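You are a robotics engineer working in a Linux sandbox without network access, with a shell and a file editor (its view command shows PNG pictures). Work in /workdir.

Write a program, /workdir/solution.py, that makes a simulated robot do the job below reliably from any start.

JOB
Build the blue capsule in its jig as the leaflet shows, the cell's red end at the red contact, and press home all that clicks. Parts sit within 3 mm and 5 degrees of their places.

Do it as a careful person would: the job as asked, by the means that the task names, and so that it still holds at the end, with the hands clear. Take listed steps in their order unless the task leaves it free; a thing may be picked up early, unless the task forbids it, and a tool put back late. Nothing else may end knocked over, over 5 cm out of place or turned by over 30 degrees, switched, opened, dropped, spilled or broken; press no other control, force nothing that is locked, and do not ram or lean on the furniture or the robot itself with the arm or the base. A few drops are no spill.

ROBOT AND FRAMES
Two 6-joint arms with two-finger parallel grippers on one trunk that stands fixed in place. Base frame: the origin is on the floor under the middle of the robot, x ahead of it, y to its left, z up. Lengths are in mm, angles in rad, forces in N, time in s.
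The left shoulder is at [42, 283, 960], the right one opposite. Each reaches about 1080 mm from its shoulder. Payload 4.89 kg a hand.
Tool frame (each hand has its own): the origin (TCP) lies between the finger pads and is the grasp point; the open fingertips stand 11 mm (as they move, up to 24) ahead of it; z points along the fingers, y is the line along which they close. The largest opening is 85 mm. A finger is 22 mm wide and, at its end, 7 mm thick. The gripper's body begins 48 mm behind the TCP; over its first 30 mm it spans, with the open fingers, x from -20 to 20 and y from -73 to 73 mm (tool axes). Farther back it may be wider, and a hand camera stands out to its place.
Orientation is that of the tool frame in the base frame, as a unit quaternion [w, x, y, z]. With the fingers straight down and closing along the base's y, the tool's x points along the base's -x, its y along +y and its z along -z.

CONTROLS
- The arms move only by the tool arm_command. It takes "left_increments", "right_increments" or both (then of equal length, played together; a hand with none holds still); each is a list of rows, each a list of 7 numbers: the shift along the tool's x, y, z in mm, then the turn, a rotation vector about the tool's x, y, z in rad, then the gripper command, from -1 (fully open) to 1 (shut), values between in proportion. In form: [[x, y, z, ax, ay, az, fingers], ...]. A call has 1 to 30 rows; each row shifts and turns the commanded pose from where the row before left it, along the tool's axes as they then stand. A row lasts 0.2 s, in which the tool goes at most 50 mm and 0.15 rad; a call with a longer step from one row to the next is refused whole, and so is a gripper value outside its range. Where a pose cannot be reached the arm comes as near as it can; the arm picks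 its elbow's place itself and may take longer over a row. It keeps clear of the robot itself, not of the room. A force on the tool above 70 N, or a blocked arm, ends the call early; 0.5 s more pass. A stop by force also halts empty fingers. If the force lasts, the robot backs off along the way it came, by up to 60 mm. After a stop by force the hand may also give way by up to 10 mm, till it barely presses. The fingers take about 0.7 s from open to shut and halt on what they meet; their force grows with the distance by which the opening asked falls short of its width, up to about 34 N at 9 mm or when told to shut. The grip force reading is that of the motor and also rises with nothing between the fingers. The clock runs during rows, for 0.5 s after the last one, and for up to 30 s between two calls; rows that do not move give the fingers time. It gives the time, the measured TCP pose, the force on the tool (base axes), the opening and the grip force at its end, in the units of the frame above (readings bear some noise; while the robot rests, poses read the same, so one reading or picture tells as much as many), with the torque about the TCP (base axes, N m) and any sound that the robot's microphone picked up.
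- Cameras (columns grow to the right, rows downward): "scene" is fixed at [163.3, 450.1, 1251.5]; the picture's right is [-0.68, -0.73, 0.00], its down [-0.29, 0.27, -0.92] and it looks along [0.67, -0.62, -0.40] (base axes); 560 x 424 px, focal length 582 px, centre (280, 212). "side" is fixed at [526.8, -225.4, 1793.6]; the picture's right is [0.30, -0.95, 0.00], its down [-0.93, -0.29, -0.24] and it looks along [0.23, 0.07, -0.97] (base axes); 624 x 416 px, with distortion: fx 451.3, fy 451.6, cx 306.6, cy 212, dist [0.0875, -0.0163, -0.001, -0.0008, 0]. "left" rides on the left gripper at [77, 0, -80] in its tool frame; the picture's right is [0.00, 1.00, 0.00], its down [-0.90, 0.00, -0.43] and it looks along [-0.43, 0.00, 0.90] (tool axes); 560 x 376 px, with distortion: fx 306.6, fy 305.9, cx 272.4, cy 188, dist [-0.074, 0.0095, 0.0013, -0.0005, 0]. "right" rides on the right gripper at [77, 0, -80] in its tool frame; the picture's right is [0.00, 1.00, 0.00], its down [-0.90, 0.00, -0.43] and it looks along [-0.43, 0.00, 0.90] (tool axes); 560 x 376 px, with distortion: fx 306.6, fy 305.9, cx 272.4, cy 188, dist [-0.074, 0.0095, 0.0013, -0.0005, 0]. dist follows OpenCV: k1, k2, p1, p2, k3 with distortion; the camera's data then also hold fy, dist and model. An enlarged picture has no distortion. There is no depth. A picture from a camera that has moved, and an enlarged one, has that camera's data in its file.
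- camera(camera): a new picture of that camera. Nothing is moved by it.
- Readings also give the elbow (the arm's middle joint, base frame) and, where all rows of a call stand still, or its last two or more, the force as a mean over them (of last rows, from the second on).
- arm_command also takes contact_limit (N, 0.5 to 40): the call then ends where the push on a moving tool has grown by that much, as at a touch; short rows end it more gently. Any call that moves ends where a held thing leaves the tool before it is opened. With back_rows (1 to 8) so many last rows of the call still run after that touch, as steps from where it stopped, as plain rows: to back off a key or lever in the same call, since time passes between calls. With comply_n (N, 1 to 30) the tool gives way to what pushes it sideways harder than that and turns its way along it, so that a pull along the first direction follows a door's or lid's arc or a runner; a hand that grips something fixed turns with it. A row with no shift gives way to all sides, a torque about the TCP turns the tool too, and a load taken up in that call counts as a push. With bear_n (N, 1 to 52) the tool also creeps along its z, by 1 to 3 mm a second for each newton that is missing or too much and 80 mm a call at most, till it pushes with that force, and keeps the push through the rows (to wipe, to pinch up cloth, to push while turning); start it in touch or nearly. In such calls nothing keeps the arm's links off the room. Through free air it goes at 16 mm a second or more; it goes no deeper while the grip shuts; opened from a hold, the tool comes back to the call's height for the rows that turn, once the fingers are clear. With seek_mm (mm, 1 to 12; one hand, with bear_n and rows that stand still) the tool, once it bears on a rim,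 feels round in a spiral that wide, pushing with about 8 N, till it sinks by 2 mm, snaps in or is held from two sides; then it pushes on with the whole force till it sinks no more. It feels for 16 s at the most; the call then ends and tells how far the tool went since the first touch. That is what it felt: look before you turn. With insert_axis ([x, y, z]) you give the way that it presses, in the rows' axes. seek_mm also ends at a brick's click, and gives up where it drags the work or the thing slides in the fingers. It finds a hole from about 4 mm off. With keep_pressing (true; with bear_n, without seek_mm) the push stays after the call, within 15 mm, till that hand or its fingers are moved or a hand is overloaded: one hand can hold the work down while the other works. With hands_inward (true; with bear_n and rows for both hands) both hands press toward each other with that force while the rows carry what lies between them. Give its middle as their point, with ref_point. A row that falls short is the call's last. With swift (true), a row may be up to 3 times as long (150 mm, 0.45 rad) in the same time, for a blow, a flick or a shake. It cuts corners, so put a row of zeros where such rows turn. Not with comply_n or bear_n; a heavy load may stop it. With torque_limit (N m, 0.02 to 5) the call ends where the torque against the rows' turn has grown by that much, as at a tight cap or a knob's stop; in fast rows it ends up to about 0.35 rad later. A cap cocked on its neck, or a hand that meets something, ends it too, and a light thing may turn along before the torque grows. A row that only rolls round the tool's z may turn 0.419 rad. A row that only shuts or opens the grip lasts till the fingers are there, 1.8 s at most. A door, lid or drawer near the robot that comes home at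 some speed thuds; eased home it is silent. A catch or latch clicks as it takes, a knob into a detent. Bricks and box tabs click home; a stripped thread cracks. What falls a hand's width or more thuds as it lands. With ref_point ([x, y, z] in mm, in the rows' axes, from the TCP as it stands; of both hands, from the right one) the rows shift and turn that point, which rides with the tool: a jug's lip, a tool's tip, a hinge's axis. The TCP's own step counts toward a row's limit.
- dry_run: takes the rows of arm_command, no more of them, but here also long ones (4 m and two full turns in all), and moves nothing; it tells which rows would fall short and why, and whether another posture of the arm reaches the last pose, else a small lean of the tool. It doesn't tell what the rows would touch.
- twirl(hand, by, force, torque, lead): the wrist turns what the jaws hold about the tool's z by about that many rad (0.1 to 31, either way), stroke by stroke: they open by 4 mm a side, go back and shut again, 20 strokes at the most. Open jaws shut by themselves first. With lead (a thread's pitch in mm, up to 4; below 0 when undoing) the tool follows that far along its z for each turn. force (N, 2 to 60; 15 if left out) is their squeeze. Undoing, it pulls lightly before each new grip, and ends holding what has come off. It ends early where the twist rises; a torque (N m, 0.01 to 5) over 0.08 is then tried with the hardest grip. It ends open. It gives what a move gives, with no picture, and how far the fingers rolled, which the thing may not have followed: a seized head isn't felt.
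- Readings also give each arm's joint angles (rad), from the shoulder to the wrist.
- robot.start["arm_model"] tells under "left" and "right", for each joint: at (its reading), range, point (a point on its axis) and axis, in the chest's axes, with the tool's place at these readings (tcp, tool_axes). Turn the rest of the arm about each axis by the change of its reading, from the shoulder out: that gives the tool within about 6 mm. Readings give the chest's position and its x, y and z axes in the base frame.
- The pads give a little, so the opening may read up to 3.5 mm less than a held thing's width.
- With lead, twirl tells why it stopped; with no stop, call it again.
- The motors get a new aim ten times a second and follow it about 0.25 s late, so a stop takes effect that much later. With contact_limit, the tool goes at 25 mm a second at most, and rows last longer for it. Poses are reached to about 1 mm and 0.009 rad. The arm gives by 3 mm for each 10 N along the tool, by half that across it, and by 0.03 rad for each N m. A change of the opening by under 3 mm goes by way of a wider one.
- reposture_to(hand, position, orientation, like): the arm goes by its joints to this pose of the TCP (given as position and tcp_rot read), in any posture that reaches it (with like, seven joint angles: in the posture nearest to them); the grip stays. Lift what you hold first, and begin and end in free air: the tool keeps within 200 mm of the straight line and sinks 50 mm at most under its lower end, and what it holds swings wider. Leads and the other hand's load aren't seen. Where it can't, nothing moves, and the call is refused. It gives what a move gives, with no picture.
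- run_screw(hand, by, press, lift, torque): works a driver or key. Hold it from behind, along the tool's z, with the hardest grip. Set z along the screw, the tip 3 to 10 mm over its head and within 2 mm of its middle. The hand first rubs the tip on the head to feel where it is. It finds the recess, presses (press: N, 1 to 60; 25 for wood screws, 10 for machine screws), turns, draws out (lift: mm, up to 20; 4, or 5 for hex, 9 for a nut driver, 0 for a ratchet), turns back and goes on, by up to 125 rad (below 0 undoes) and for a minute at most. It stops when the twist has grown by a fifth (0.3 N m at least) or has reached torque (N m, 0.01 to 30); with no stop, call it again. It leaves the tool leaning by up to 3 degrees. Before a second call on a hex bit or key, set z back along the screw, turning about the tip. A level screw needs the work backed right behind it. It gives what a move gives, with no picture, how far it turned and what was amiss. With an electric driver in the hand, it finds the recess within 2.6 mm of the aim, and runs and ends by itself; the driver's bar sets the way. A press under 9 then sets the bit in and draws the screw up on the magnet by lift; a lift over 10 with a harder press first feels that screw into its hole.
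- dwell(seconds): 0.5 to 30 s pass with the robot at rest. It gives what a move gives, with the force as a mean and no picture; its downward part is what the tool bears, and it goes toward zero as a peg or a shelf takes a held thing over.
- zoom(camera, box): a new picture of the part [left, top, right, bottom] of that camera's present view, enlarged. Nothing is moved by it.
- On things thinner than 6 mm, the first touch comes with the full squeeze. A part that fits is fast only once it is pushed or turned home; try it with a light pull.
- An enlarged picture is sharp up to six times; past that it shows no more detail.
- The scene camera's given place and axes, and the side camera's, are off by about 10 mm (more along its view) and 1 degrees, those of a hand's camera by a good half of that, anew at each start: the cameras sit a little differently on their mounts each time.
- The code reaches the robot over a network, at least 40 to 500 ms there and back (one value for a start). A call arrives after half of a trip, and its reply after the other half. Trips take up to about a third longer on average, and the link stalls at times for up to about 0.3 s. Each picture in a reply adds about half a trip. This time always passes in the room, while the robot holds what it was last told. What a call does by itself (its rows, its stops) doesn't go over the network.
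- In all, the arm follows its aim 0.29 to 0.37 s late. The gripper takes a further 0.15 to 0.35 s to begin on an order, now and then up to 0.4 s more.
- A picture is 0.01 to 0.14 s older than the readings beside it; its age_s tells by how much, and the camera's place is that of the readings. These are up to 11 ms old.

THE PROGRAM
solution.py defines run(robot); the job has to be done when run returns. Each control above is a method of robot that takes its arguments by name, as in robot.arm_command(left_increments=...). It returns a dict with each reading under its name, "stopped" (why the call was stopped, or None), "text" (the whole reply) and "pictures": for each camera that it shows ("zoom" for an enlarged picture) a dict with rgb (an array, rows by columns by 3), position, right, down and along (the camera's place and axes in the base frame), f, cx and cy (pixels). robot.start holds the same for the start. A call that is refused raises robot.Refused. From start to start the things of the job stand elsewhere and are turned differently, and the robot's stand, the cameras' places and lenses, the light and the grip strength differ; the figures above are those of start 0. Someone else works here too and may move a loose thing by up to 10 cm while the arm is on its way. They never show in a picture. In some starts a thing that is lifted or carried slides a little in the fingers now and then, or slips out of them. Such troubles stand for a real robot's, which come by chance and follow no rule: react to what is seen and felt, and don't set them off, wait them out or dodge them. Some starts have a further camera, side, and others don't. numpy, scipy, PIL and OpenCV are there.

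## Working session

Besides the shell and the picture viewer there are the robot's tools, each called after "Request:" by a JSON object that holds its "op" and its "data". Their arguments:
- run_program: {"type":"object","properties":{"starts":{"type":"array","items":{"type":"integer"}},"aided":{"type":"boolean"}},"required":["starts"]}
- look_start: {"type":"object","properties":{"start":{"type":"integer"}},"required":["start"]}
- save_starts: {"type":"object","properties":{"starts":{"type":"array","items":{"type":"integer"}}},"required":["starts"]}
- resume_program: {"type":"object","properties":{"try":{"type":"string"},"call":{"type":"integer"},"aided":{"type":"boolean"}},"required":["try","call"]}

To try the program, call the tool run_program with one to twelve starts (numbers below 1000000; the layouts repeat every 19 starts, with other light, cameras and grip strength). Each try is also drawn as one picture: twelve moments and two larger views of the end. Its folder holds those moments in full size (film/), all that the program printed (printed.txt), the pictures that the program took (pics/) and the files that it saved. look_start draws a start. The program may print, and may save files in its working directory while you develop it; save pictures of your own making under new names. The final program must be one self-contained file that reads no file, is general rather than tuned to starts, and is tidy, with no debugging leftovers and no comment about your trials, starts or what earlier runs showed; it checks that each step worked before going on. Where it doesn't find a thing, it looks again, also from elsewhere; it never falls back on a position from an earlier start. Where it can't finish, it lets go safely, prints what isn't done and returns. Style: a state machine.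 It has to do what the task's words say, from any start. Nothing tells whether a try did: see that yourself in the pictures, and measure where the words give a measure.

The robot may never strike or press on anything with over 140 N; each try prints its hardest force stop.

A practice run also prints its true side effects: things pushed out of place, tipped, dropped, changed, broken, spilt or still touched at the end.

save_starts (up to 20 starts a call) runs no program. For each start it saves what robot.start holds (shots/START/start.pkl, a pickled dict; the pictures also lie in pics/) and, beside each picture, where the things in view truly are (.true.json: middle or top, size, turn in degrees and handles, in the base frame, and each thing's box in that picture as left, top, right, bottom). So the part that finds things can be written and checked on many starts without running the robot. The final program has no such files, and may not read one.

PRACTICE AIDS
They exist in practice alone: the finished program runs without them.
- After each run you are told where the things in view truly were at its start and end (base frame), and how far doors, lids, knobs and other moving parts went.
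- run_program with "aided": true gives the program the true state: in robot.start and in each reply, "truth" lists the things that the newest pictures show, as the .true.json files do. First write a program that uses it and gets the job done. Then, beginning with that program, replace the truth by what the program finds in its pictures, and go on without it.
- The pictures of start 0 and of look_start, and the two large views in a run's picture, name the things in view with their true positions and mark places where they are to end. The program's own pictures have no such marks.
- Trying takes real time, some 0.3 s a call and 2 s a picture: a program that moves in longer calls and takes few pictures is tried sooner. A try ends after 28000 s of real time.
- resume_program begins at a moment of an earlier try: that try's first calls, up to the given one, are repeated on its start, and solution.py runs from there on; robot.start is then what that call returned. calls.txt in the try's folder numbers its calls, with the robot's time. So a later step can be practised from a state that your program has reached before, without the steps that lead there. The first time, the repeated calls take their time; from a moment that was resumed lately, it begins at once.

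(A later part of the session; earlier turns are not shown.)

Request:
{"op": "run_program", "data": {"starts": [283,272,271,257,258,259,260,261,263,265,266,302]}}

```text
start 283: the program ran to its end; ended at 1340 s after 612 calls; force stops 0; side effects: none; picture: runs/044_start283/film.png
truly, at the start (base frame, mm): rubber buffer middle [630.0, 45.0, 758.0], turned -170.0 degrees; rubber buffer middle [660.0, -27.0, 758.0], turned -97.0 degrees; brass sensor middle [721.0, -193.0, 751.0], turned 95.0 degrees; drying cartridge middle [688.0, 187.0, 758.0], turned 43.0 degrees; logger board middle [747.0, -378.0, 765.0], turned 166.0 degrees; green cell middle [700.0, -95.0, 749.0], turned 17.0 degrees; radio module middle [871.0, -49.0, 748.0], turned -77.0 degrees; beeper module middle [818.0, -549.0, 748.0], turned -14.0 degrees; upper shell middle [1041.0, -428.0, 753.0], turned 129.0 degrees; push pin middle [678.0, -207.0, 751.0], turned -20.0 degrees; push pin middle [893.0, -312.0, 751.0], turned -60.0 degrees; rubber bung middle [606.0, -477.0, 747.0], turned -122.0 degrees; lower shell middle [808.0, -195.0, 771.0], turned -90.0 degrees; kitting block middle [726.0, -434.0, 749.0], turned -73.0 degrees
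truly, at the end (base frame, mm): rubber buffer middle [808.0, -121.0, 769.0], turned 149.0 degrees; rubber buffer middle [807.0, -269.0, 769.0], turned -33.0 degrees; brass sensor middle [807.0, -223.0, 768.0], turned -163.0 degrees; drying cartridge middle [807.0, -247.0, 769.0], turned 93.0 degrees; logger board middle [807.0, -172.0, 782.0], turned -90.0 degrees; green cell middle [808.0, -171.0, 763.0], turned -90.0 degrees; radio module middle [807.0, -174.0, 786.0], turned -90.0 degrees; beeper module middle [809.0, -197.0, 786.0], turned -90.0 degrees; upper shell middle [808.0, -195.0, 787.0], turned 90.0 degrees; push pin middle [808.0, -121.0, 798.0], turned 123.0 degrees; push pin middle [808.0, -269.0, 798.0], turned -60.0 degrees; rubber bung middle [808.0, -195.0, 802.0], turned -99.0 degrees; kitting block middle [726.0, -434.0, 749.0], turned -73.0 degrees
set_down: the right arm was stopped: stopped in row 16 (right hand): the held thing left the tool; the commanded pose is now the measured one
set_down: the rubber buffer slipped out of the fingers

start 272: the program ran to its end; ended at 917 s after 522 calls; force stops 0; side effects: none; picture: runs/044_start272/film.png
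truly, at the start (base frame, mm): rubber buffer middle [632.0, -217.0, 758.0], turned 55.0 degrees; rubber buffer middle [680.0, 12.0, 752.0], turned -87.0 degrees; brass sensor middle [647.0, -85.0, 757.0], turned -48.0 degrees; drying cartridge middle [927.0, -143.0, 758.0], turned 50.0 degrees; logger board middle [790.0, -623.0, 747.0], turned 78.0 degrees; green cell middle [857.0, 152.0, 749.0], turned 83.0 degrees; radio module middle [937.0, 46.0, 748.0], turned 31.0 degrees; beeper module middle [820.0, -507.0, 748.0], turned 76.0 degrees; upper shell middle [940.0, -606.0, 753.0], turned 175.0 degrees; push pin middle [910.0, -269.0, 751.0], turned 6.0 degrees; push pin middle [682.0, -610.0, 751.0], turned 45.0 degrees; rubber bung middle [725.0, -337.0, 747.0], turned 30.0 degrees; kitting block middle [738.0, -490.0, 749.0], turned -90.0 degrees; lower shell middle [808.0, -245.0, 771.0], turned -90.0 degrees
truly, at the end (base frame, mm): rubber buffer middle [808.0, -319.0, 769.0], turned 139.0 degrees; rubber buffer middle [808.0, -170.0, 769.0], turned 90.0 degrees; brass sensor middle [808.0, -273.0, 768.0], turned -151.0 degrees; drying cartridge middle [808.0, -297.0, 769.0], turned -58.0 degrees; logger board middle [808.0, -222.0, 782.0], turned -90.0 degrees; green cell middle [808.0, -221.0, 763.0], turned -90.0 degrees; radio module middle [808.0, -224.0, 786.0], turned -91.0 degrees; beeper module middle [810.0, -247.0, 786.0], turned 90.0 degrees; upper shell middle [808.0, -245.0, 787.0], turned -90.0 degrees; push pin middle [808.0, -171.0, 798.0], turned 13.0 degrees; push pin middle [808.0, -319.0, 798.0], turned 76.0 degrees; rubber bung middle [808.0, -245.0, 802.0], turned 42.0 degrees; kitting block middle [738.0, -490.0, 749.0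], turned -90.0 degrees

start 271: the program ran to its end; ended at 906 s after 513 calls; force stops 0; side effects: none; picture: runs/044_start271/film.png
truly, at the start (base frame, mm): rubber buffer middle [833.0, 73.0, 776.0], turned 146.0 degrees; rubber buffer middle [838.0, -77.0, 758.0], turned 59.0 degrees; brass sensor middle [872.0, 232.0, 751.0], turned -18.0 degrees; drying cartridge middle [866.0, 37.0, 776.0], turned -115.0 degrees; logger board middle [894.0, -562.0, 747.0], turned 175.0 degrees; green cell middle [766.0, -79.0, 749.0], turned 175.0 degrees; radio module middle [754.0, -135.0, 748.0], turned 77.0 degrees; beeper module middle [793.0, -497.0, 760.0], turned -22.0 degrees; upper shell middle [1065.0, -416.0, 753.0], turned -116.0 degrees; push pin middle [781.0, -218.0, 751.0], turned -99.0 degrees; push pin middle [970.0, -377.0, 751.0], turned -19.0 degrees; rubber bung middle [773.0, -275.0, 747.0], turned 111.0 degrees; kitting block middle [828.0, -422.0, 749.0], turned -94.0 degrees
truly, at the end (base frame, mm): rubber buffer middle [908.0, -120.0, 769.0], turned 154.0 degrees; rubber buffer middle [907.0, -269.0, 769.0], turned -41.0 degrees; brass sensor middle [908.0, -223.0, 768.0], turned -92.0 degrees; drying cartridge middle [908.0, -247.0, 769.0], turned 123.0 degrees; logger board middle [908.0, -171.0, 782.0], turned -90.0 degrees; green cell middle [908.0, -171.0, 763.0], turned -90.0 degrees; radio module middle [908.0, -173.0, 786.0], turned -90.0 degrees; beeper module middle [910.0, -197.0, 785.0], turned -90.0 degrees; upper shell middle [908.0, -195.0, 787.0], turned -90.0 degrees; push pin middle [908.0, -121.0, 798.0], turned -86.0 degrees; push pin middle [908.0, -269.0, 798.0], turned -15.0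 degrees; rubber bung middle [908.0, -195.0, 802.0], turned 115.0 degrees

start 257: the program ran to its end; ended at 898 s after 521 calls; force stops 0; side effects: none; picture: runs/044_start257/film.png
truly, at the start (base frame, mm): rubber buffer middle [691.0, -13.0, 758.0], turned 119.0 degrees; rubber buffer middle [701.0, 253.0, 758.0], turned 149.0 degrees; brass sensor middle [648.0, 325.0, 757.0], turned -48.0 degrees; drying cartridge middle [744.0, 49.0, 758.0], turned 167.0 degrees; logger board middle [710.0, -105.0, 747.0], turned -63.0 degrees; green cell middle [904.0, 36.0, 749.0], turned -133.0 degrees; radio module middle [905.0, -29.0, 748.0], turned -138.0 degrees; beeper module middle [617.0, -356.0, 748.0], turned 34.0 degrees; upper shell middle [931.0, -209.0, 753.0], turned -79.0 degrees; push pin middle [645.0, 253.0, 751.0], turned -106.0 degrees; push pin middle [935.0, -371.0, 751.0], turned -107.0 degrees; rubber bung middle [638.0, -216.0, 747.0], turned -73.0 degrees; kitting block middle [814.0, 263.0, 749.0], turned -93.0 degrees; kitting block middle [738.0, -290.0, 749.0], turned -90.0 degrees; lower shell middle [808.0, -45.0, 771.0], turned -90.0 degrees
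truly, at the end (base frame, mm): rubber buffer middle [808.0, -120.0, 769.0], turned -174.0 degrees; rubber buffer middle [808.0, 28.0, 769.0], turned 55.0 degrees; brass sensor middle [808.0, -74.0, 768.0], turned -136.0 degrees; drying cartridge middle [808.0, -97.0, 769.0], turned -132.0 degrees; logger board middle [808.0, -23.0, 782.0], turned -90.0 degrees; green cell middle [808.0, -22.0, 763.0], turned -90.0 degrees; radio module middle [808.0, -25.0, 786.0], turned -91.0 degrees; beeper module middle [810.0, -48.0, 785.0], turned 90.0 degrees; upper shell middle [808.0, -46.0, 787.0], turned -90.0 degrees; push pin middle [808.0, 28.0, 798.0], turned -124.0 degrees; push pin middle [808.0, -120.0, 798.0], turned -93.0 degrees; rubber bung middle [808.0, -46.0, 802.0], turned -60.0 degrees; kitting block middle [738.0, -290.0, 749.0], turned -90.0 degrees

start 258: the program ran to its end; ended at 922 s after 521 calls; force stops 0; side effects: none; picture: runs/044_start258/film.png
truly, at the start (base frame, mm): rubber buffer middle [934.0, 252.0, 776.0], turned -102.0 degrees; rubber buffer middle [663.0, 332.0, 758.0], turned 77.0 degrees; brass sensor middle [876.0, 339.0, 757.0], turned 166.0 degrees; drying cartridge middle [714.0, 19.0, 747.0], turned 88.0 degrees; logger board middle [717.0, -148.0, 751.0], turned -52.0 degrees; green cell middle [687.0, 66.0, 749.0], turned 135.0 degrees; radio module middle [847.0, 101.0, 747.0], turned 144.0 degrees; beeper module middle [641.0, -253.0, 748.0], turned -19.0 degrees; upper shell middle [916.0, -310.0, 753.0], turned -115.0 degrees; push pin middle [904.0, 17.0, 751.0], turned -107.0 degrees; push pin middle [612.0, -3.0, 751.0], turned -143.0 degrees; rubber bung middle [941.0, -150.0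, 747.0], turned -103.0 degrees; kitting block middle [738.0, -290.0, 749.0], turned -90.0 degrees; lower shell middle [808.0, -45.0, 771.0], turned -90.0 degrees; kitting block middle [846.0, 203.0, 749.0], turned -86.0 degrees
truly, at the end (base frame, mm): rubber buffer middle [808.0, -119.0, 769.0], turned 173.0 degrees; rubber buffer middle [808.0, 29.0, 769.0], turned -10.0 degrees; brass sensor middle [809.0, -74.0, 768.0], turned 76.0 degrees; drying cartridge middle [808.0, -97.0, 769.0], turned -15.0 degrees; logger board middle [808.0, -22.0, 782.0], turned -90.0 degrees; green cell middle [808.0, -21.0, 763.0], turned -90.0 degrees; radio module middle [808.0, -24.0, 786.0], turned -91.0 degrees; beeper module middle [810.0, -49.0, 785.0], turned -90.0 degrees; upper shell middle [808.0, -45.0, 787.0], turned -90.0 degrees; push pin middle [808.0, 29.0, 798.0], turned -108.0 degrees; push pin middle [808.0, -119.0, 798.0], turned -156.0 degrees; rubber bung middle [808.0, -45.0, 802.0], turned -89.0 degrees; kitting block middle [738.0, -290.0, 749.0], turned -90.0 degrees

start 259: the program ran to its end; ended at 1042 s after 589 calls; force stops 0; side effects: none; picture: runs/044_start259/film.png
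truly, at the start (base frame, mm): rubber buffer middle [926.0, 105.0, 776.0], turned 170.0 degrees; rubber buffer middle [973.0, 115.0, 758.0], turned -9.0 degrees; brass sensor middle [745.0, -242.0, 757.0], turned -76.0 degrees; drying cartridge middle [707.0, 126.0, 758.0], turned 75.0 degrees; logger board middle [851.0, -542.0, 747.0], turned -79.0 degrees; green cell middle [712.0, -104.0, 749.0], turned -24.0 degrees; radio module middle [759.0, 222.0, 748.0], turned 167.0 degrees; beeper module middle [969.0, -321.0, 748.0], turned -167.0 degrees; upper shell middle [989.0, -426.0, 753.0], turned 0.0 degrees; push pin middle [765.0, 7.0, 751.0], turned -53.0 degrees; push pin middle [720.0, -180.0, 751.0], turned -78.0 degrees; rubber bung middle [769.0, -294.0, 747.0], turned 25.0 degrees; lower shell middle [858.0, -145.0, 771.0], turned -90.0 degrees
truly, at the end (base frame, mm): rubber buffer middle [858.0, -219.0, 769.0], turned -151.0 degrees; rubber buffer middle [859.0, -71.0, 769.0], turned -59.0 degrees; brass sensor middle [858.0, -173.0, 768.0], turned -173.0 degrees; drying cartridge middle [858.0, -197.0, 769.0], turned 137.0 degrees; logger board middle [858.0, -122.0, 782.0], turned -90.0 degrees; green cell middle [858.0, -121.0, 763.0], turned -90.0 degrees; radio module middle [858.0, -124.0, 786.0], turned -91.0 degrees; beeper module middle [860.0, -148.0, 785.0], turned 90.0 degrees; upper shell middle [858.0, -145.0, 787.0], turned 90.0 degrees; push pin middle [858.0, -71.0, 798.0], turned -66.0 degrees; push pin middle [858.0, -219.0, 798.0], turned -79.0 degrees; rubber bung middle [858.0, -145.0, 802.0], turned 13.0 degrees; kitting block middle [788.0, -390.0, 749.0], turned -90.0 degrees
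find_legs: the right arm was stopped: stopped in row 9 (right hand): the held thing left the tool; the commanded pose is now the measured one
carry: the right arm was stopped: stopped in row 11 (right hand): the held thing left the tool; the commanded pose is now the measured one

start 260: the program ran to its end; ended at 1181 s after 558 calls; force stops 0; side effects: none; picture: runs/044_start260/film.png
truly, at the start (base frame, mm): rubber buffer middle [802.0, 114.0, 776.0], turned 37.0 degrees; rubber buffer middle [853.0, 118.0, 776.0], turned 65.0 degrees; brass sensor middle [735.0, 58.0, 751.0], turned 115.0 degrees; drying cartridge middle [721.0, 165.0, 776.0], turned 144.0 degrees; logger board middle [752.0, -414.0, 765.0], turned -70.0 degrees; green cell middle [938.0, -88.0, 753.0], turned -21.0 degrees; radio module middle [984.0, -29.0, 748.0], turned 141.0 degrees; beeper module middle [793.0, -149.0, 748.0], turned -151.0 degrees; upper shell middle [920.0, -399.0, 753.0], turned 64.0 degrees; push pin middle [686.0, -213.0, 751.0], turned -140.0 degrees; push pin middle [800.0, -263.0, 750.0], turned 134.0 degrees; rubber bung middle [755.0, -492.0, 747.0], turned -162.0 degrees; kitting block middle [816.0, 160.0, 749.0], turned -65.0 degrees; kitting block middle [744.0, -387.0, 749.0], turned -89.0 degrees; lower shell middle [858.0, -145.0, 771.0], turned -90.0 degrees
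truly, at the end (base frame, mm): rubber buffer middle [858.0, -220.0, 769.0], turned 90.0 degrees; rubber buffer middle [858.0, -72.0, 769.0], turned -9.0 degrees; brass sensor middle [858.0, -174.0, 768.0], turned -47.0 degrees; drying cartridge middle [858.0, -198.0, 769.0], turned -157.0 degrees; logger board middle [858.0, -122.0, 782.0], turned -90.0 degrees; green cell middle [858.0, -121.0, 763.0], turned -90.0 degrees; radio module middle [858.0, -124.0, 786.0], turned -90.0 degrees; beeper module middle [860.0, -148.0, 785.0], turned -90.0 degrees; upper shell middle [858.0, -145.0, 787.0], turned 90.0 degrees; push pin middle [858.0, -71.0, 798.0], turned -128.0 degrees; push pin middle [858.0, -219.0, 798.0], turned 154.0 degrees; rubber bung middle [858.0, -145.0, 802.0], turned -140.0 degrees; kitting block middle [744.0, -387.0, 749.0], turned -89.0 degrees

start 261: the program ran to its end; ended at 909 s after 496 calls; force stops 0; side effects: none; picture: runs/044_start261/film.png
truly, at the start (base frame, mm): rubber buffer middle [901.0, -35.0, 752.0], turned 86.0 degrees; rubber buffer middle [749.0, 201.0, 776.0], turned 29.0 degrees; brass sensor middle [666.0, 194.0, 757.0], turned -121.0 degrees; drying cartridge middle [635.0, 128.0, 758.0], turned -129.0 degrees; logger board middle [652.0, -109.0, 747.0], turned -177.0 degrees; green cell middle [941.0, 259.0, 749.0], turned -84.0 degrees; radio module middle [704.0, -19.0, 748.0], turned -153.0 degrees; beeper module middle [840.0, -276.0, 748.0], turned 135.0 degrees; upper shell middle [956.0, -404.0, 753.0], turned 61.0 degrees; push pin middle [747.0, -34.0, 751.0], turned -115.0 degrees; push pin middle [666.0, -175.0, 751.0], turned -166.0 degrees; rubber bung middle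 [683.0, -483.0, 747.0], turned 5.0 degrees; kitting block middle [738.0, -340.0, 749.0], turned -90.0 degrees; kitting block middle [823.0, 212.0, 749.0], turned -73.0 degrees; lower shell middle [808.0, -95.0, 771.0], turned -90.0 degrees
truly, at the end (base frame, mm): rubber buffer middle [808.0, -170.0, 769.0], turned 136.0 degrees; rubber buffer middle [808.0, -22.0, 769.0], turned -47.0 degrees; brass sensor middle [808.0, -124.0, 768.0], turned 177.0 degrees; drying cartridge middle [808.0, -148.0, 769.0], turned 106.0 degrees; logger board middle [808.0, -73.0, 782.0], turned -90.0 degrees; green cell middle [808.0, -72.0, 764.0], turned -90.0 degrees; radio module middle [808.0, -75.0, 786.0], turned -90.0 degrees; beeper module middle [810.0, -99.0, 785.0], turned 90.0 degrees; upper shell middle [808.0, -96.0, 787.0], turned 90.0 degrees; push pin middle [808.0, -22.0, 798.0], turned -116.0 degrees; push pin middle [808.0, -170.0, 798.0], turned -166.0 degrees; rubber bung middle [808.0, -96.0, 802.0], turned 40.0 degrees; kitting block middle [738.0, -340.0, 749.0], turned -90.0 degrees

start 263: the program ran to its end; ended at 1129 s after 580 calls; force stops 0; side effects: none; picture: runs/044_start263/film.png
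truly, at the start (base frame, mm): rubber buffer middle [735.0, -122.0, 758.0], turned -135.0 degrees; rubber buffer middle [1039.0, -260.0, 758.0], turned -10.0 degrees; brass sensor middle [875.0, 165.0, 757.0], turned -18.0 degrees; drying cartridge middle [819.0, 121.0, 758.0], turned 49.0 degrees; logger board middle [866.0, -434.0, 763.0], turned -178.0 degrees; green cell middle [794.0, -143.0, 749.0], turned 127.0 degrees; radio module middle [900.0, -92.0, 748.0], turned -69.0 degrees; beeper module middle [733.0, -579.0, 760.0], turned -20.0 degrees; upper shell middle [986.0, -635.0, 753.0], turned -142.0 degrees; push pin middle [763.0, -381.0, 751.0], turned -116.0 degrees; push pin middle [764.0, -245.0, 751.0], turned -155.0 degrees; rubber bung middle [937.0, -492.0, 747.0], turned 51.0 degrees; kitting block middle [792.0, -500.0, 749.0], turned -88.0 degrees; kitting block middle [888.0, 20.0, 749.0], turned -90.0 degrees; lower shell middle [908.0, -245.0, 771.0], turned -90.0 degrees
truly, at the end (base frame, mm): rubber buffer middle [908.0, -171.0, 769.0], turned -68.0 degrees; rubber buffer middle [908.0, -319.0, 769.0], turned 74.0 degrees; brass sensor middle [908.0, -273.0, 768.0], turned -14.0 degrees; drying cartridge middle [908.0, -297.0, 769.0], turned -70.0 degrees; logger board middle [908.0, -222.0, 782.0], turned -90.0 degrees; green cell middle [908.0, -221.0, 763.0], turned -90.0 degrees; radio module middle [908.0, -224.0, 786.0], turned -90.0 degrees; beeper module middle [910.0, -248.0, 785.0], turned -90.0 degrees; upper shell middle [908.0, -245.0, 787.0], turned -90.0 degrees; push pin middle [908.0, -319.0, 798.0], turned -109.0 degrees; push pin middle [908.0, -171.0, 798.0], turned -151.0 degrees; rubber bung middle [908.0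, -245.0, 802.0], turned 72.0 degrees; kitting block middle [792.0, -500.0, 749.0], turned -88.0 degrees

start 265: the program ran to its end; ended at 1160 s after 526 calls; force stops 0; side effects: none; picture: runs/044_start265/film.png
truly, at the start (base frame, mm): rubber buffer middle [632.0, 188.0, 758.0], turned 52.0 degrees; rubber buffer middle [828.0, 186.0, 769.0], turned 88.0 degrees; brass sensor middle [760.0, 48.0, 757.0], turned -146.0 degrees; drying cartridge middle [900.0, 112.0, 758.0], turned 110.0 degrees; logger board middle [699.0, -125.0, 747.0], turned 136.0 degrees; green cell middle [848.0, 63.0, 749.0], turned -161.0 degrees; radio module middle [704.0, -11.0, 748.0], turned -86.0 degrees; beeper module middle [925.0, -113.0, 748.0], turned -38.0 degrees; upper shell middle [799.0, -493.0, 753.0], turned -179.0 degrees; push pin middle [883.0, -56.0, 751.0], turned 128.0 degrees; push pin middle [621.0, -161.0, 751.0], turned -120.0 degrees; rubber bung middle [630.0, -7.0, 747.0], turned -73.0 degrees; kitting block middle [738.0, -340.0, 749.0], turned -90.0 degrees; lower shell middle [808.0, -95.0, 771.0], turned -90.0 degrees; kitting block middle [788.0, 170.0, 749.0], turned -90.0 degrees
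truly, at the end (base frame, mm): rubber buffer middle [808.0, -22.0, 769.0], turned 106.0 degrees; rubber buffer middle [808.0, -170.0, 769.0], turned -76.0 degrees; brass sensor middle [808.0, -124.0, 768.0], turned -85.0 degrees; drying cartridge middle [808.0, -148.0, 769.0], turned 100.0 degrees; logger board middle [808.0, -72.0, 782.0], turned -90.0 degrees; green cell middle [808.0, -72.0, 763.0], turned -90.0 degrees; radio module middle [808.0, -74.0, 786.0], turned -90.0 degrees; beeper module middle [810.0, -98.0, 785.0], turned -90.0 degrees; upper shell middle [808.0, -96.0, 787.0], turned -90.0 degrees; push pin middle [808.0, -22.0, 798.0], turned 128.0 degrees; push pin middle [808.0, -170.0, 798.0], turned -121.0 degrees; rubber bung middle [808.0, -96.0, 802.0], turned -87.0 degrees; kitting block middle [738.0, -340.0, 749.0], turned -90.0 degrees

start 266: the program ran to its end; ended at 1117 s after 652 calls; force stops 0; side effects: none; picture: runs/044_start266/film.png
truly, at the start (base frame, mm): rubber buffer middle [615.0, -27.0, 758.0], turned 18.0 degrees; rubber buffer middle [715.0, 38.0, 751.0], turned -3.0 degrees; brass sensor middle [852.0, 198.0, 775.0], turned 17.0 degrees; drying cartridge middle [649.0, 29.0, 758.0], turned 146.0 degrees; logger board middle [913.0, -191.0, 747.0], turned -29.0 degrees; green cell middle [799.0, 17.0, 749.0], turned -173.0 degrees; radio module middle [713.0, -78.0, 748.0], turned -85.0 degrees; beeper module middle [645.0, -265.0, 748.0], turned 18.0 degrees; upper shell middle [969.0, -460.0, 753.0], turned -49.0 degrees; push pin middle [922.0, -129.0, 751.0], turned 17.0 degrees; push pin middle [629.0, -323.0, 751.0], turned 170.0 degrees; rubber bung middle [823.0, -457.0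, 747.0], turned -17.0 degrees; kitting block middle [738.0, -390.0, 749.0], turned -90.0 degrees; lower shell middle [808.0, -145.0, 771.0], turned -90.0 degrees; kitting block middle [784.0, 145.0, 749.0], turned -93.0 degrees
truly, at the end (base frame, mm): rubber buffer middle [808.0, -219.0, 769.0], turned 88.0 degrees; rubber buffer middle [808.0, -71.0, 769.0], turned -34.0 degrees; brass sensor middle [808.0, -173.0, 768.0], turned -31.0 degrees; drying cartridge middle [808.0, -197.0, 769.0], turned 33.0 degrees; logger board middle [808.0, -122.0, 782.0], turned -90.0 degrees; green cell middle [808.0, -121.0, 763.0], turned -90.0 degrees; radio module middle [808.0, -124.0, 786.0], turned -91.0 degrees; beeper module middle [810.0, -148.0, 785.0], turned -90.0 degrees; upper shell middle [808.0, -145.0, 787.0], turned -90.0 degrees; push pin middle [808.0, -71.0, 798.0], turned 17.0 degrees; push pin middle [808.0, -219.0, 798.0], turned 176.0 degrees; rubber bung middle [808.0, -145.0, 802.0], turned 25.0 degrees; kitting block middle [738.0, -390.0, 749.0], turned -90.0 degrees
set_down: the left arm was stopped: stopped in row 13 (left hand): the held thing left the tool; the commanded pose is now the measured one
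carry: the right arm was stopped: stopped in row 7 (right hand): the held thing left the tool; the commanded pose is now the measured one

start 302: the program ran to its end; ended at 1193 s after 587 calls; force stops 0; side effects: none; picture: runs/044_start302/film.png
truly, at the start (base frame, mm): rubber buffer middle [630.0, 45.0, 758.0], turned -170.0 degrees; rubber buffer middle [660.0, -27.0, 758.0], turned -97.0 degrees; brass sensor middle [721.0, -192.0, 751.0], turned 95.0 degrees; drying cartridge middle [688.0, 187.0, 758.0], turned 43.0 degrees; logger board middle [747.0, -377.0, 765.0], turned 166.0 degrees; green cell middle [700.0, -95.0, 749.0], turned 17.0 degrees; radio module middle [871.0, -49.0, 748.0], turned -77.0 degrees; beeper module middle [818.0, -549.0, 748.0], turned -14.0 degrees; upper shell middle [1042.0, -428.0, 753.0], turned 129.0 degrees; push pin middle [678.0, -207.0, 751.0], turned -20.0 degrees; push pin middle [894.0, -311.0, 751.0], turned -60.0 degrees; rubber bung middle [606.0, -477.0, 747.0], turned -122.0 degrees; kitting block middle [726.0, -433.0, 749.0], turned -73.0 degrees; lower shell middle [808.0, -195.0, 771.0], turned -90.0 degrees; kitting block middle [788.0, 70.0, 749.0], turned -90.0 degrees
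truly, at the end (base frame, mm): rubber buffer middle [808.0, -121.0, 769.0], turned -108.0 degrees; rubber buffer middle [809.0, -269.0, 769.0], turned -29.0 degrees; brass sensor middle [808.0, -224.0, 768.0], turned 7.0 degrees; drying cartridge middle [808.0, -247.0, 769.0], turned -73.0 degrees; logger board middle [808.0, -172.0, 782.0], turned -90.0 degrees; green cell middle [808.0, -171.0, 763.0], turned -90.0 degrees; radio module middle [808.0, -174.0, 786.0], turned -90.0 degrees; beeper module middle [810.0, -198.0, 786.0], turned -90.0 degrees; upper shell middle [808.0, -195.0, 787.0], turned 90.0 degrees; push pin middle [808.0, -121.0, 798.0], turned 171.0 degrees; push pin middle [808.0, -269.0, 798.0], turned -56.0 degrees; rubber bung middle [808.0, -195.0, 802.0], turned -102.0 degrees; kitting block middle [726.0, -433.0, 749.0], turned -73.0 degrees
carry: the left arm was stopped: stopped in row 6 (right hand): the held thing left the tool; the commanded pose is now the measured one
find_legs: the right arm was stopped: stopped in row 7 (right hand): the held thing left the tool; the commanded pose is now the measured one
```

View /workdir/runs/044_start302/film.png

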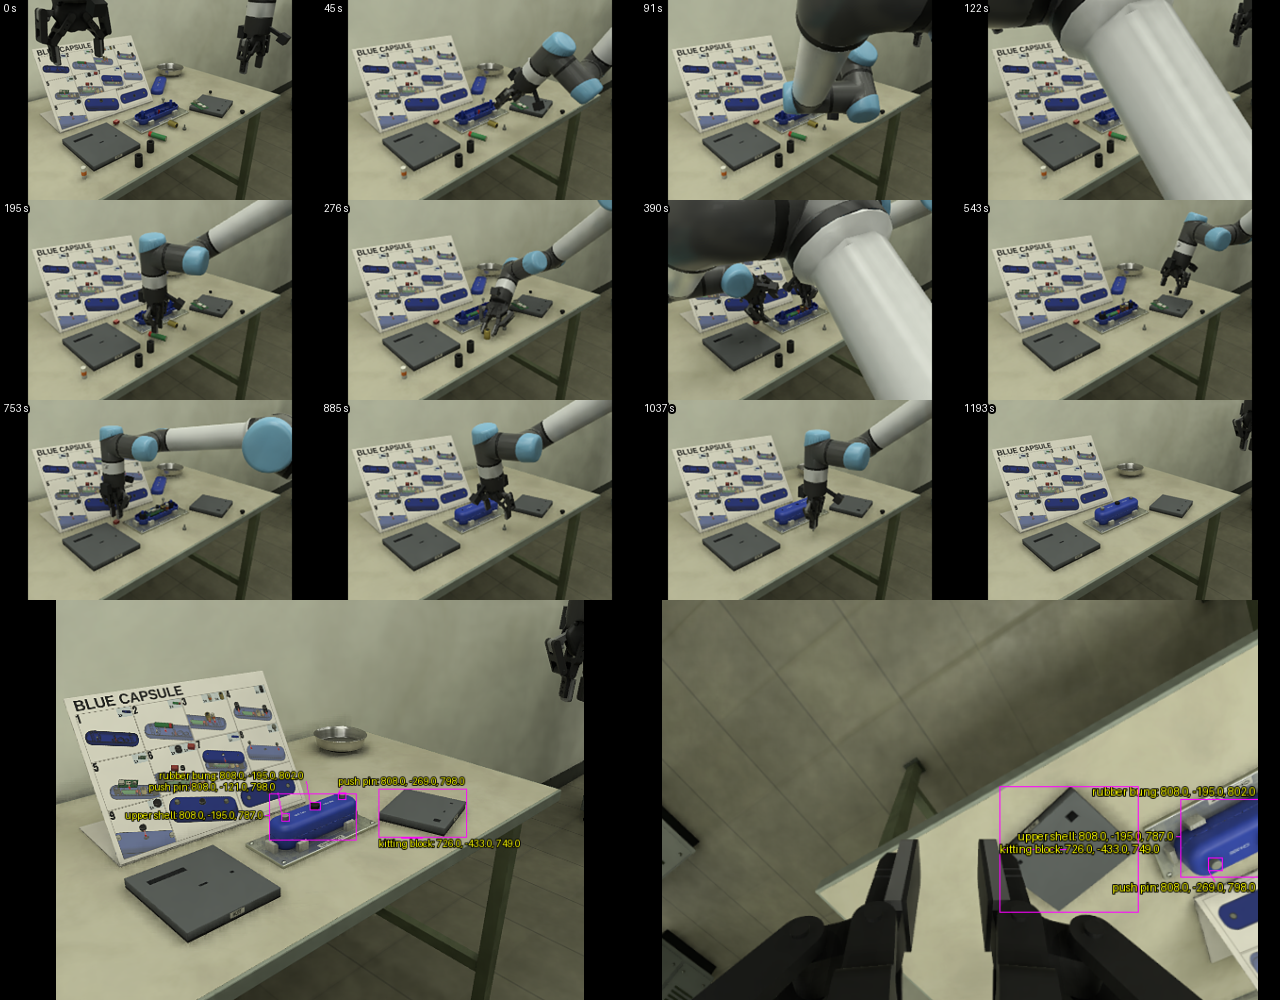

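```bash
cd /workdir; cmp solution.py dev/clean_v5.py && echo same; sed -n 1,40p solution.py; grep -n "#" solution.py | grep -v -- "-----" | cut -c1-170; grep -n -i -E "open\(|pickle|truth|start [0-9]|trial|debug|print\(" solution.py; python3 - <<'P'
import ast,re
src=open('/workdir/solution.py').read(); t=ast.parse(src)
names=set()
for n in ast.walk(t):
    if isinstance(n,(ast.FunctionDef,ast.ClassDef)): names.add(n.name)
for n in t.body:
    if isinstance(n,ast.Assign):
        for x in ast.walk(n.targets[0]):
            if isinstance(x,ast.Name): names.add(x.id)
    if isinstance(n,(ast.Import,ast.ImportFrom)):
        for a in n.names: names.add(a.asname or a.name)
print('unused:',[k for k in names if len(re.findall(r'\b'+k+r'\b',src))<2])
P
```

```text
same
"""Builds the blue capsule in its jig, step by step as the leaflet shows.

Every thing is known by a small solid model, which is fitted to the edges and colours in
the pictures of the hand cameras. Lengths are in mm, poses are 4 x 4 matrices.
"""
import collections
import contextlib
import functools
import itertools
import re

import cv2
import numpy as np
from scipy import ndimage
from scipy.spatial import cKDTree
from scipy.spatial.transform import Rotation

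# ---------------------------------------------------------------------------- geometry

X, Y, Z = np.eye(3)


def unit(v):
    v = np.asarray(v, float)
    return v / np.maximum(np.linalg.norm(v, axis=-1, keepdims=True), 1e-9)


def length(v):
    return np.linalg.norm(v, axis=-1)


def dot(a, b):
    return np.einsum("...i,...i->...", a, b)


def turn(vector):
    return Rotation.from_rotvec(np.reshape(vector, (-1, 3))).as_matrix().reshape(np.shape(vector) + (3,))


def rotvec(matrix):
115:# A tone is a colour against the table's: log brightness, log red/green, log blue/green.
116:# Each paint has its tone in shade, its tone in glare, and the spread round the line between them.
282:# Each model stands upright on its origin. The lower shell's x runs toward its red contact.
452:# The slack is how much less than the width the opening may read once the fingers hold the thing.
601:VIEW_SLIP = 0.0006  # rad by which a whole picture may be off, as the arm is not quite stiff
602:PLAIN, SHADY = (1.0,), (1.0, 0.6, 0.35)  # how brightly things are lit in the open, and in the fingers or the shell
1027:STIFFNESS = 3.0  # N for each mm that the tool is held back
1044:        self.bias = np.zeros(3)  # what the readings of the tool's place lack
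1204:USUAL_LEVEL = 750.0  # a workbench's usual height, for the first look only
1239:        self.unseen = 65.0  # how tall the things may be that are not known
1240:        self.table = np.zeros((0, 2))  # an outline round all that has been seen to stand on it
1294:        self.load = None  # the thing in the fingers, with its pose in the tool frame
1315:        unseen = self.bench.unseen - 15 * bool(self.load)  # parts are carried low, so that they can't fall far
1402:WORK_AREA = np.array([[540.0, -760.0], [1160.0, 470.0]])  # what the two arms reach of a table ahead
1604:MOST_COST = 14.0  # a grasp that costs more is too awkward to be tried
1605:PICK_PLAY, RELEASE_PLAY = 8.0, 5.0  # how much wider than the part the fingers open
1606:CRAMPED = {8: 0.15, 4: 0.5, 2: 1.5, 1: np.inf}  # what it costs to pass within so many mm of something
1859:        free = np.lexsort((costs, heading)).reshape(9, -1)[:, :300].ravel()  # the cheapest for each heading
1888:# A part's seat is given in its base's frame. It first meets its guides depth mm above the seat.
1889:# It is eased into them with the touch, and pushed home with the force at most, both in N.
1890:# One that clicks has points to press on, along its base; till then it may stand proud by so many mm.
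1908:MOST_TROUBLES, MOST_SEARCHES, MOST_FERRIES, MOST_PRESSES = 10, 11, 8, 3  # in one step
1909:MOST_STATES = 500  # in the whole job
1921:        self.mishaps = Trouble, robot.Refused, ValueError, IndexError, cv2.error  # the last three: unusable pictures
1927:        self.done = [None] * len(STEPS)  # for each step, the part that it has put in its place
1928:        self.dropped = set()  # the kinds of part that have slipped out of the fingers
1934:        self.misses = []  # places where the part was expected but not found
2144:        if self.ferries > MOST_FERRIES or kind is UPPER_SHELL and tilt > 2:  # it has no side to be turned over on
2233:        place = self.shell.middle - [40, np.copysign(170, self.shell.middle[1]), 0]  # beside the jig, far from the edge
2245:            if hand.load.at[2, 2] > 0:  # held upside down
919:    A pose for each of the turns climbs by random trials; the worse half drops out each round.
2408:        print("Not done:", ", ".join(step.kind.name for step, part in zip(STEPS, self.done) if not part))
2422:                print(f"finish: {trouble}")
2429:            print(f"{state.__name__}: {trouble}")
unused: []
```

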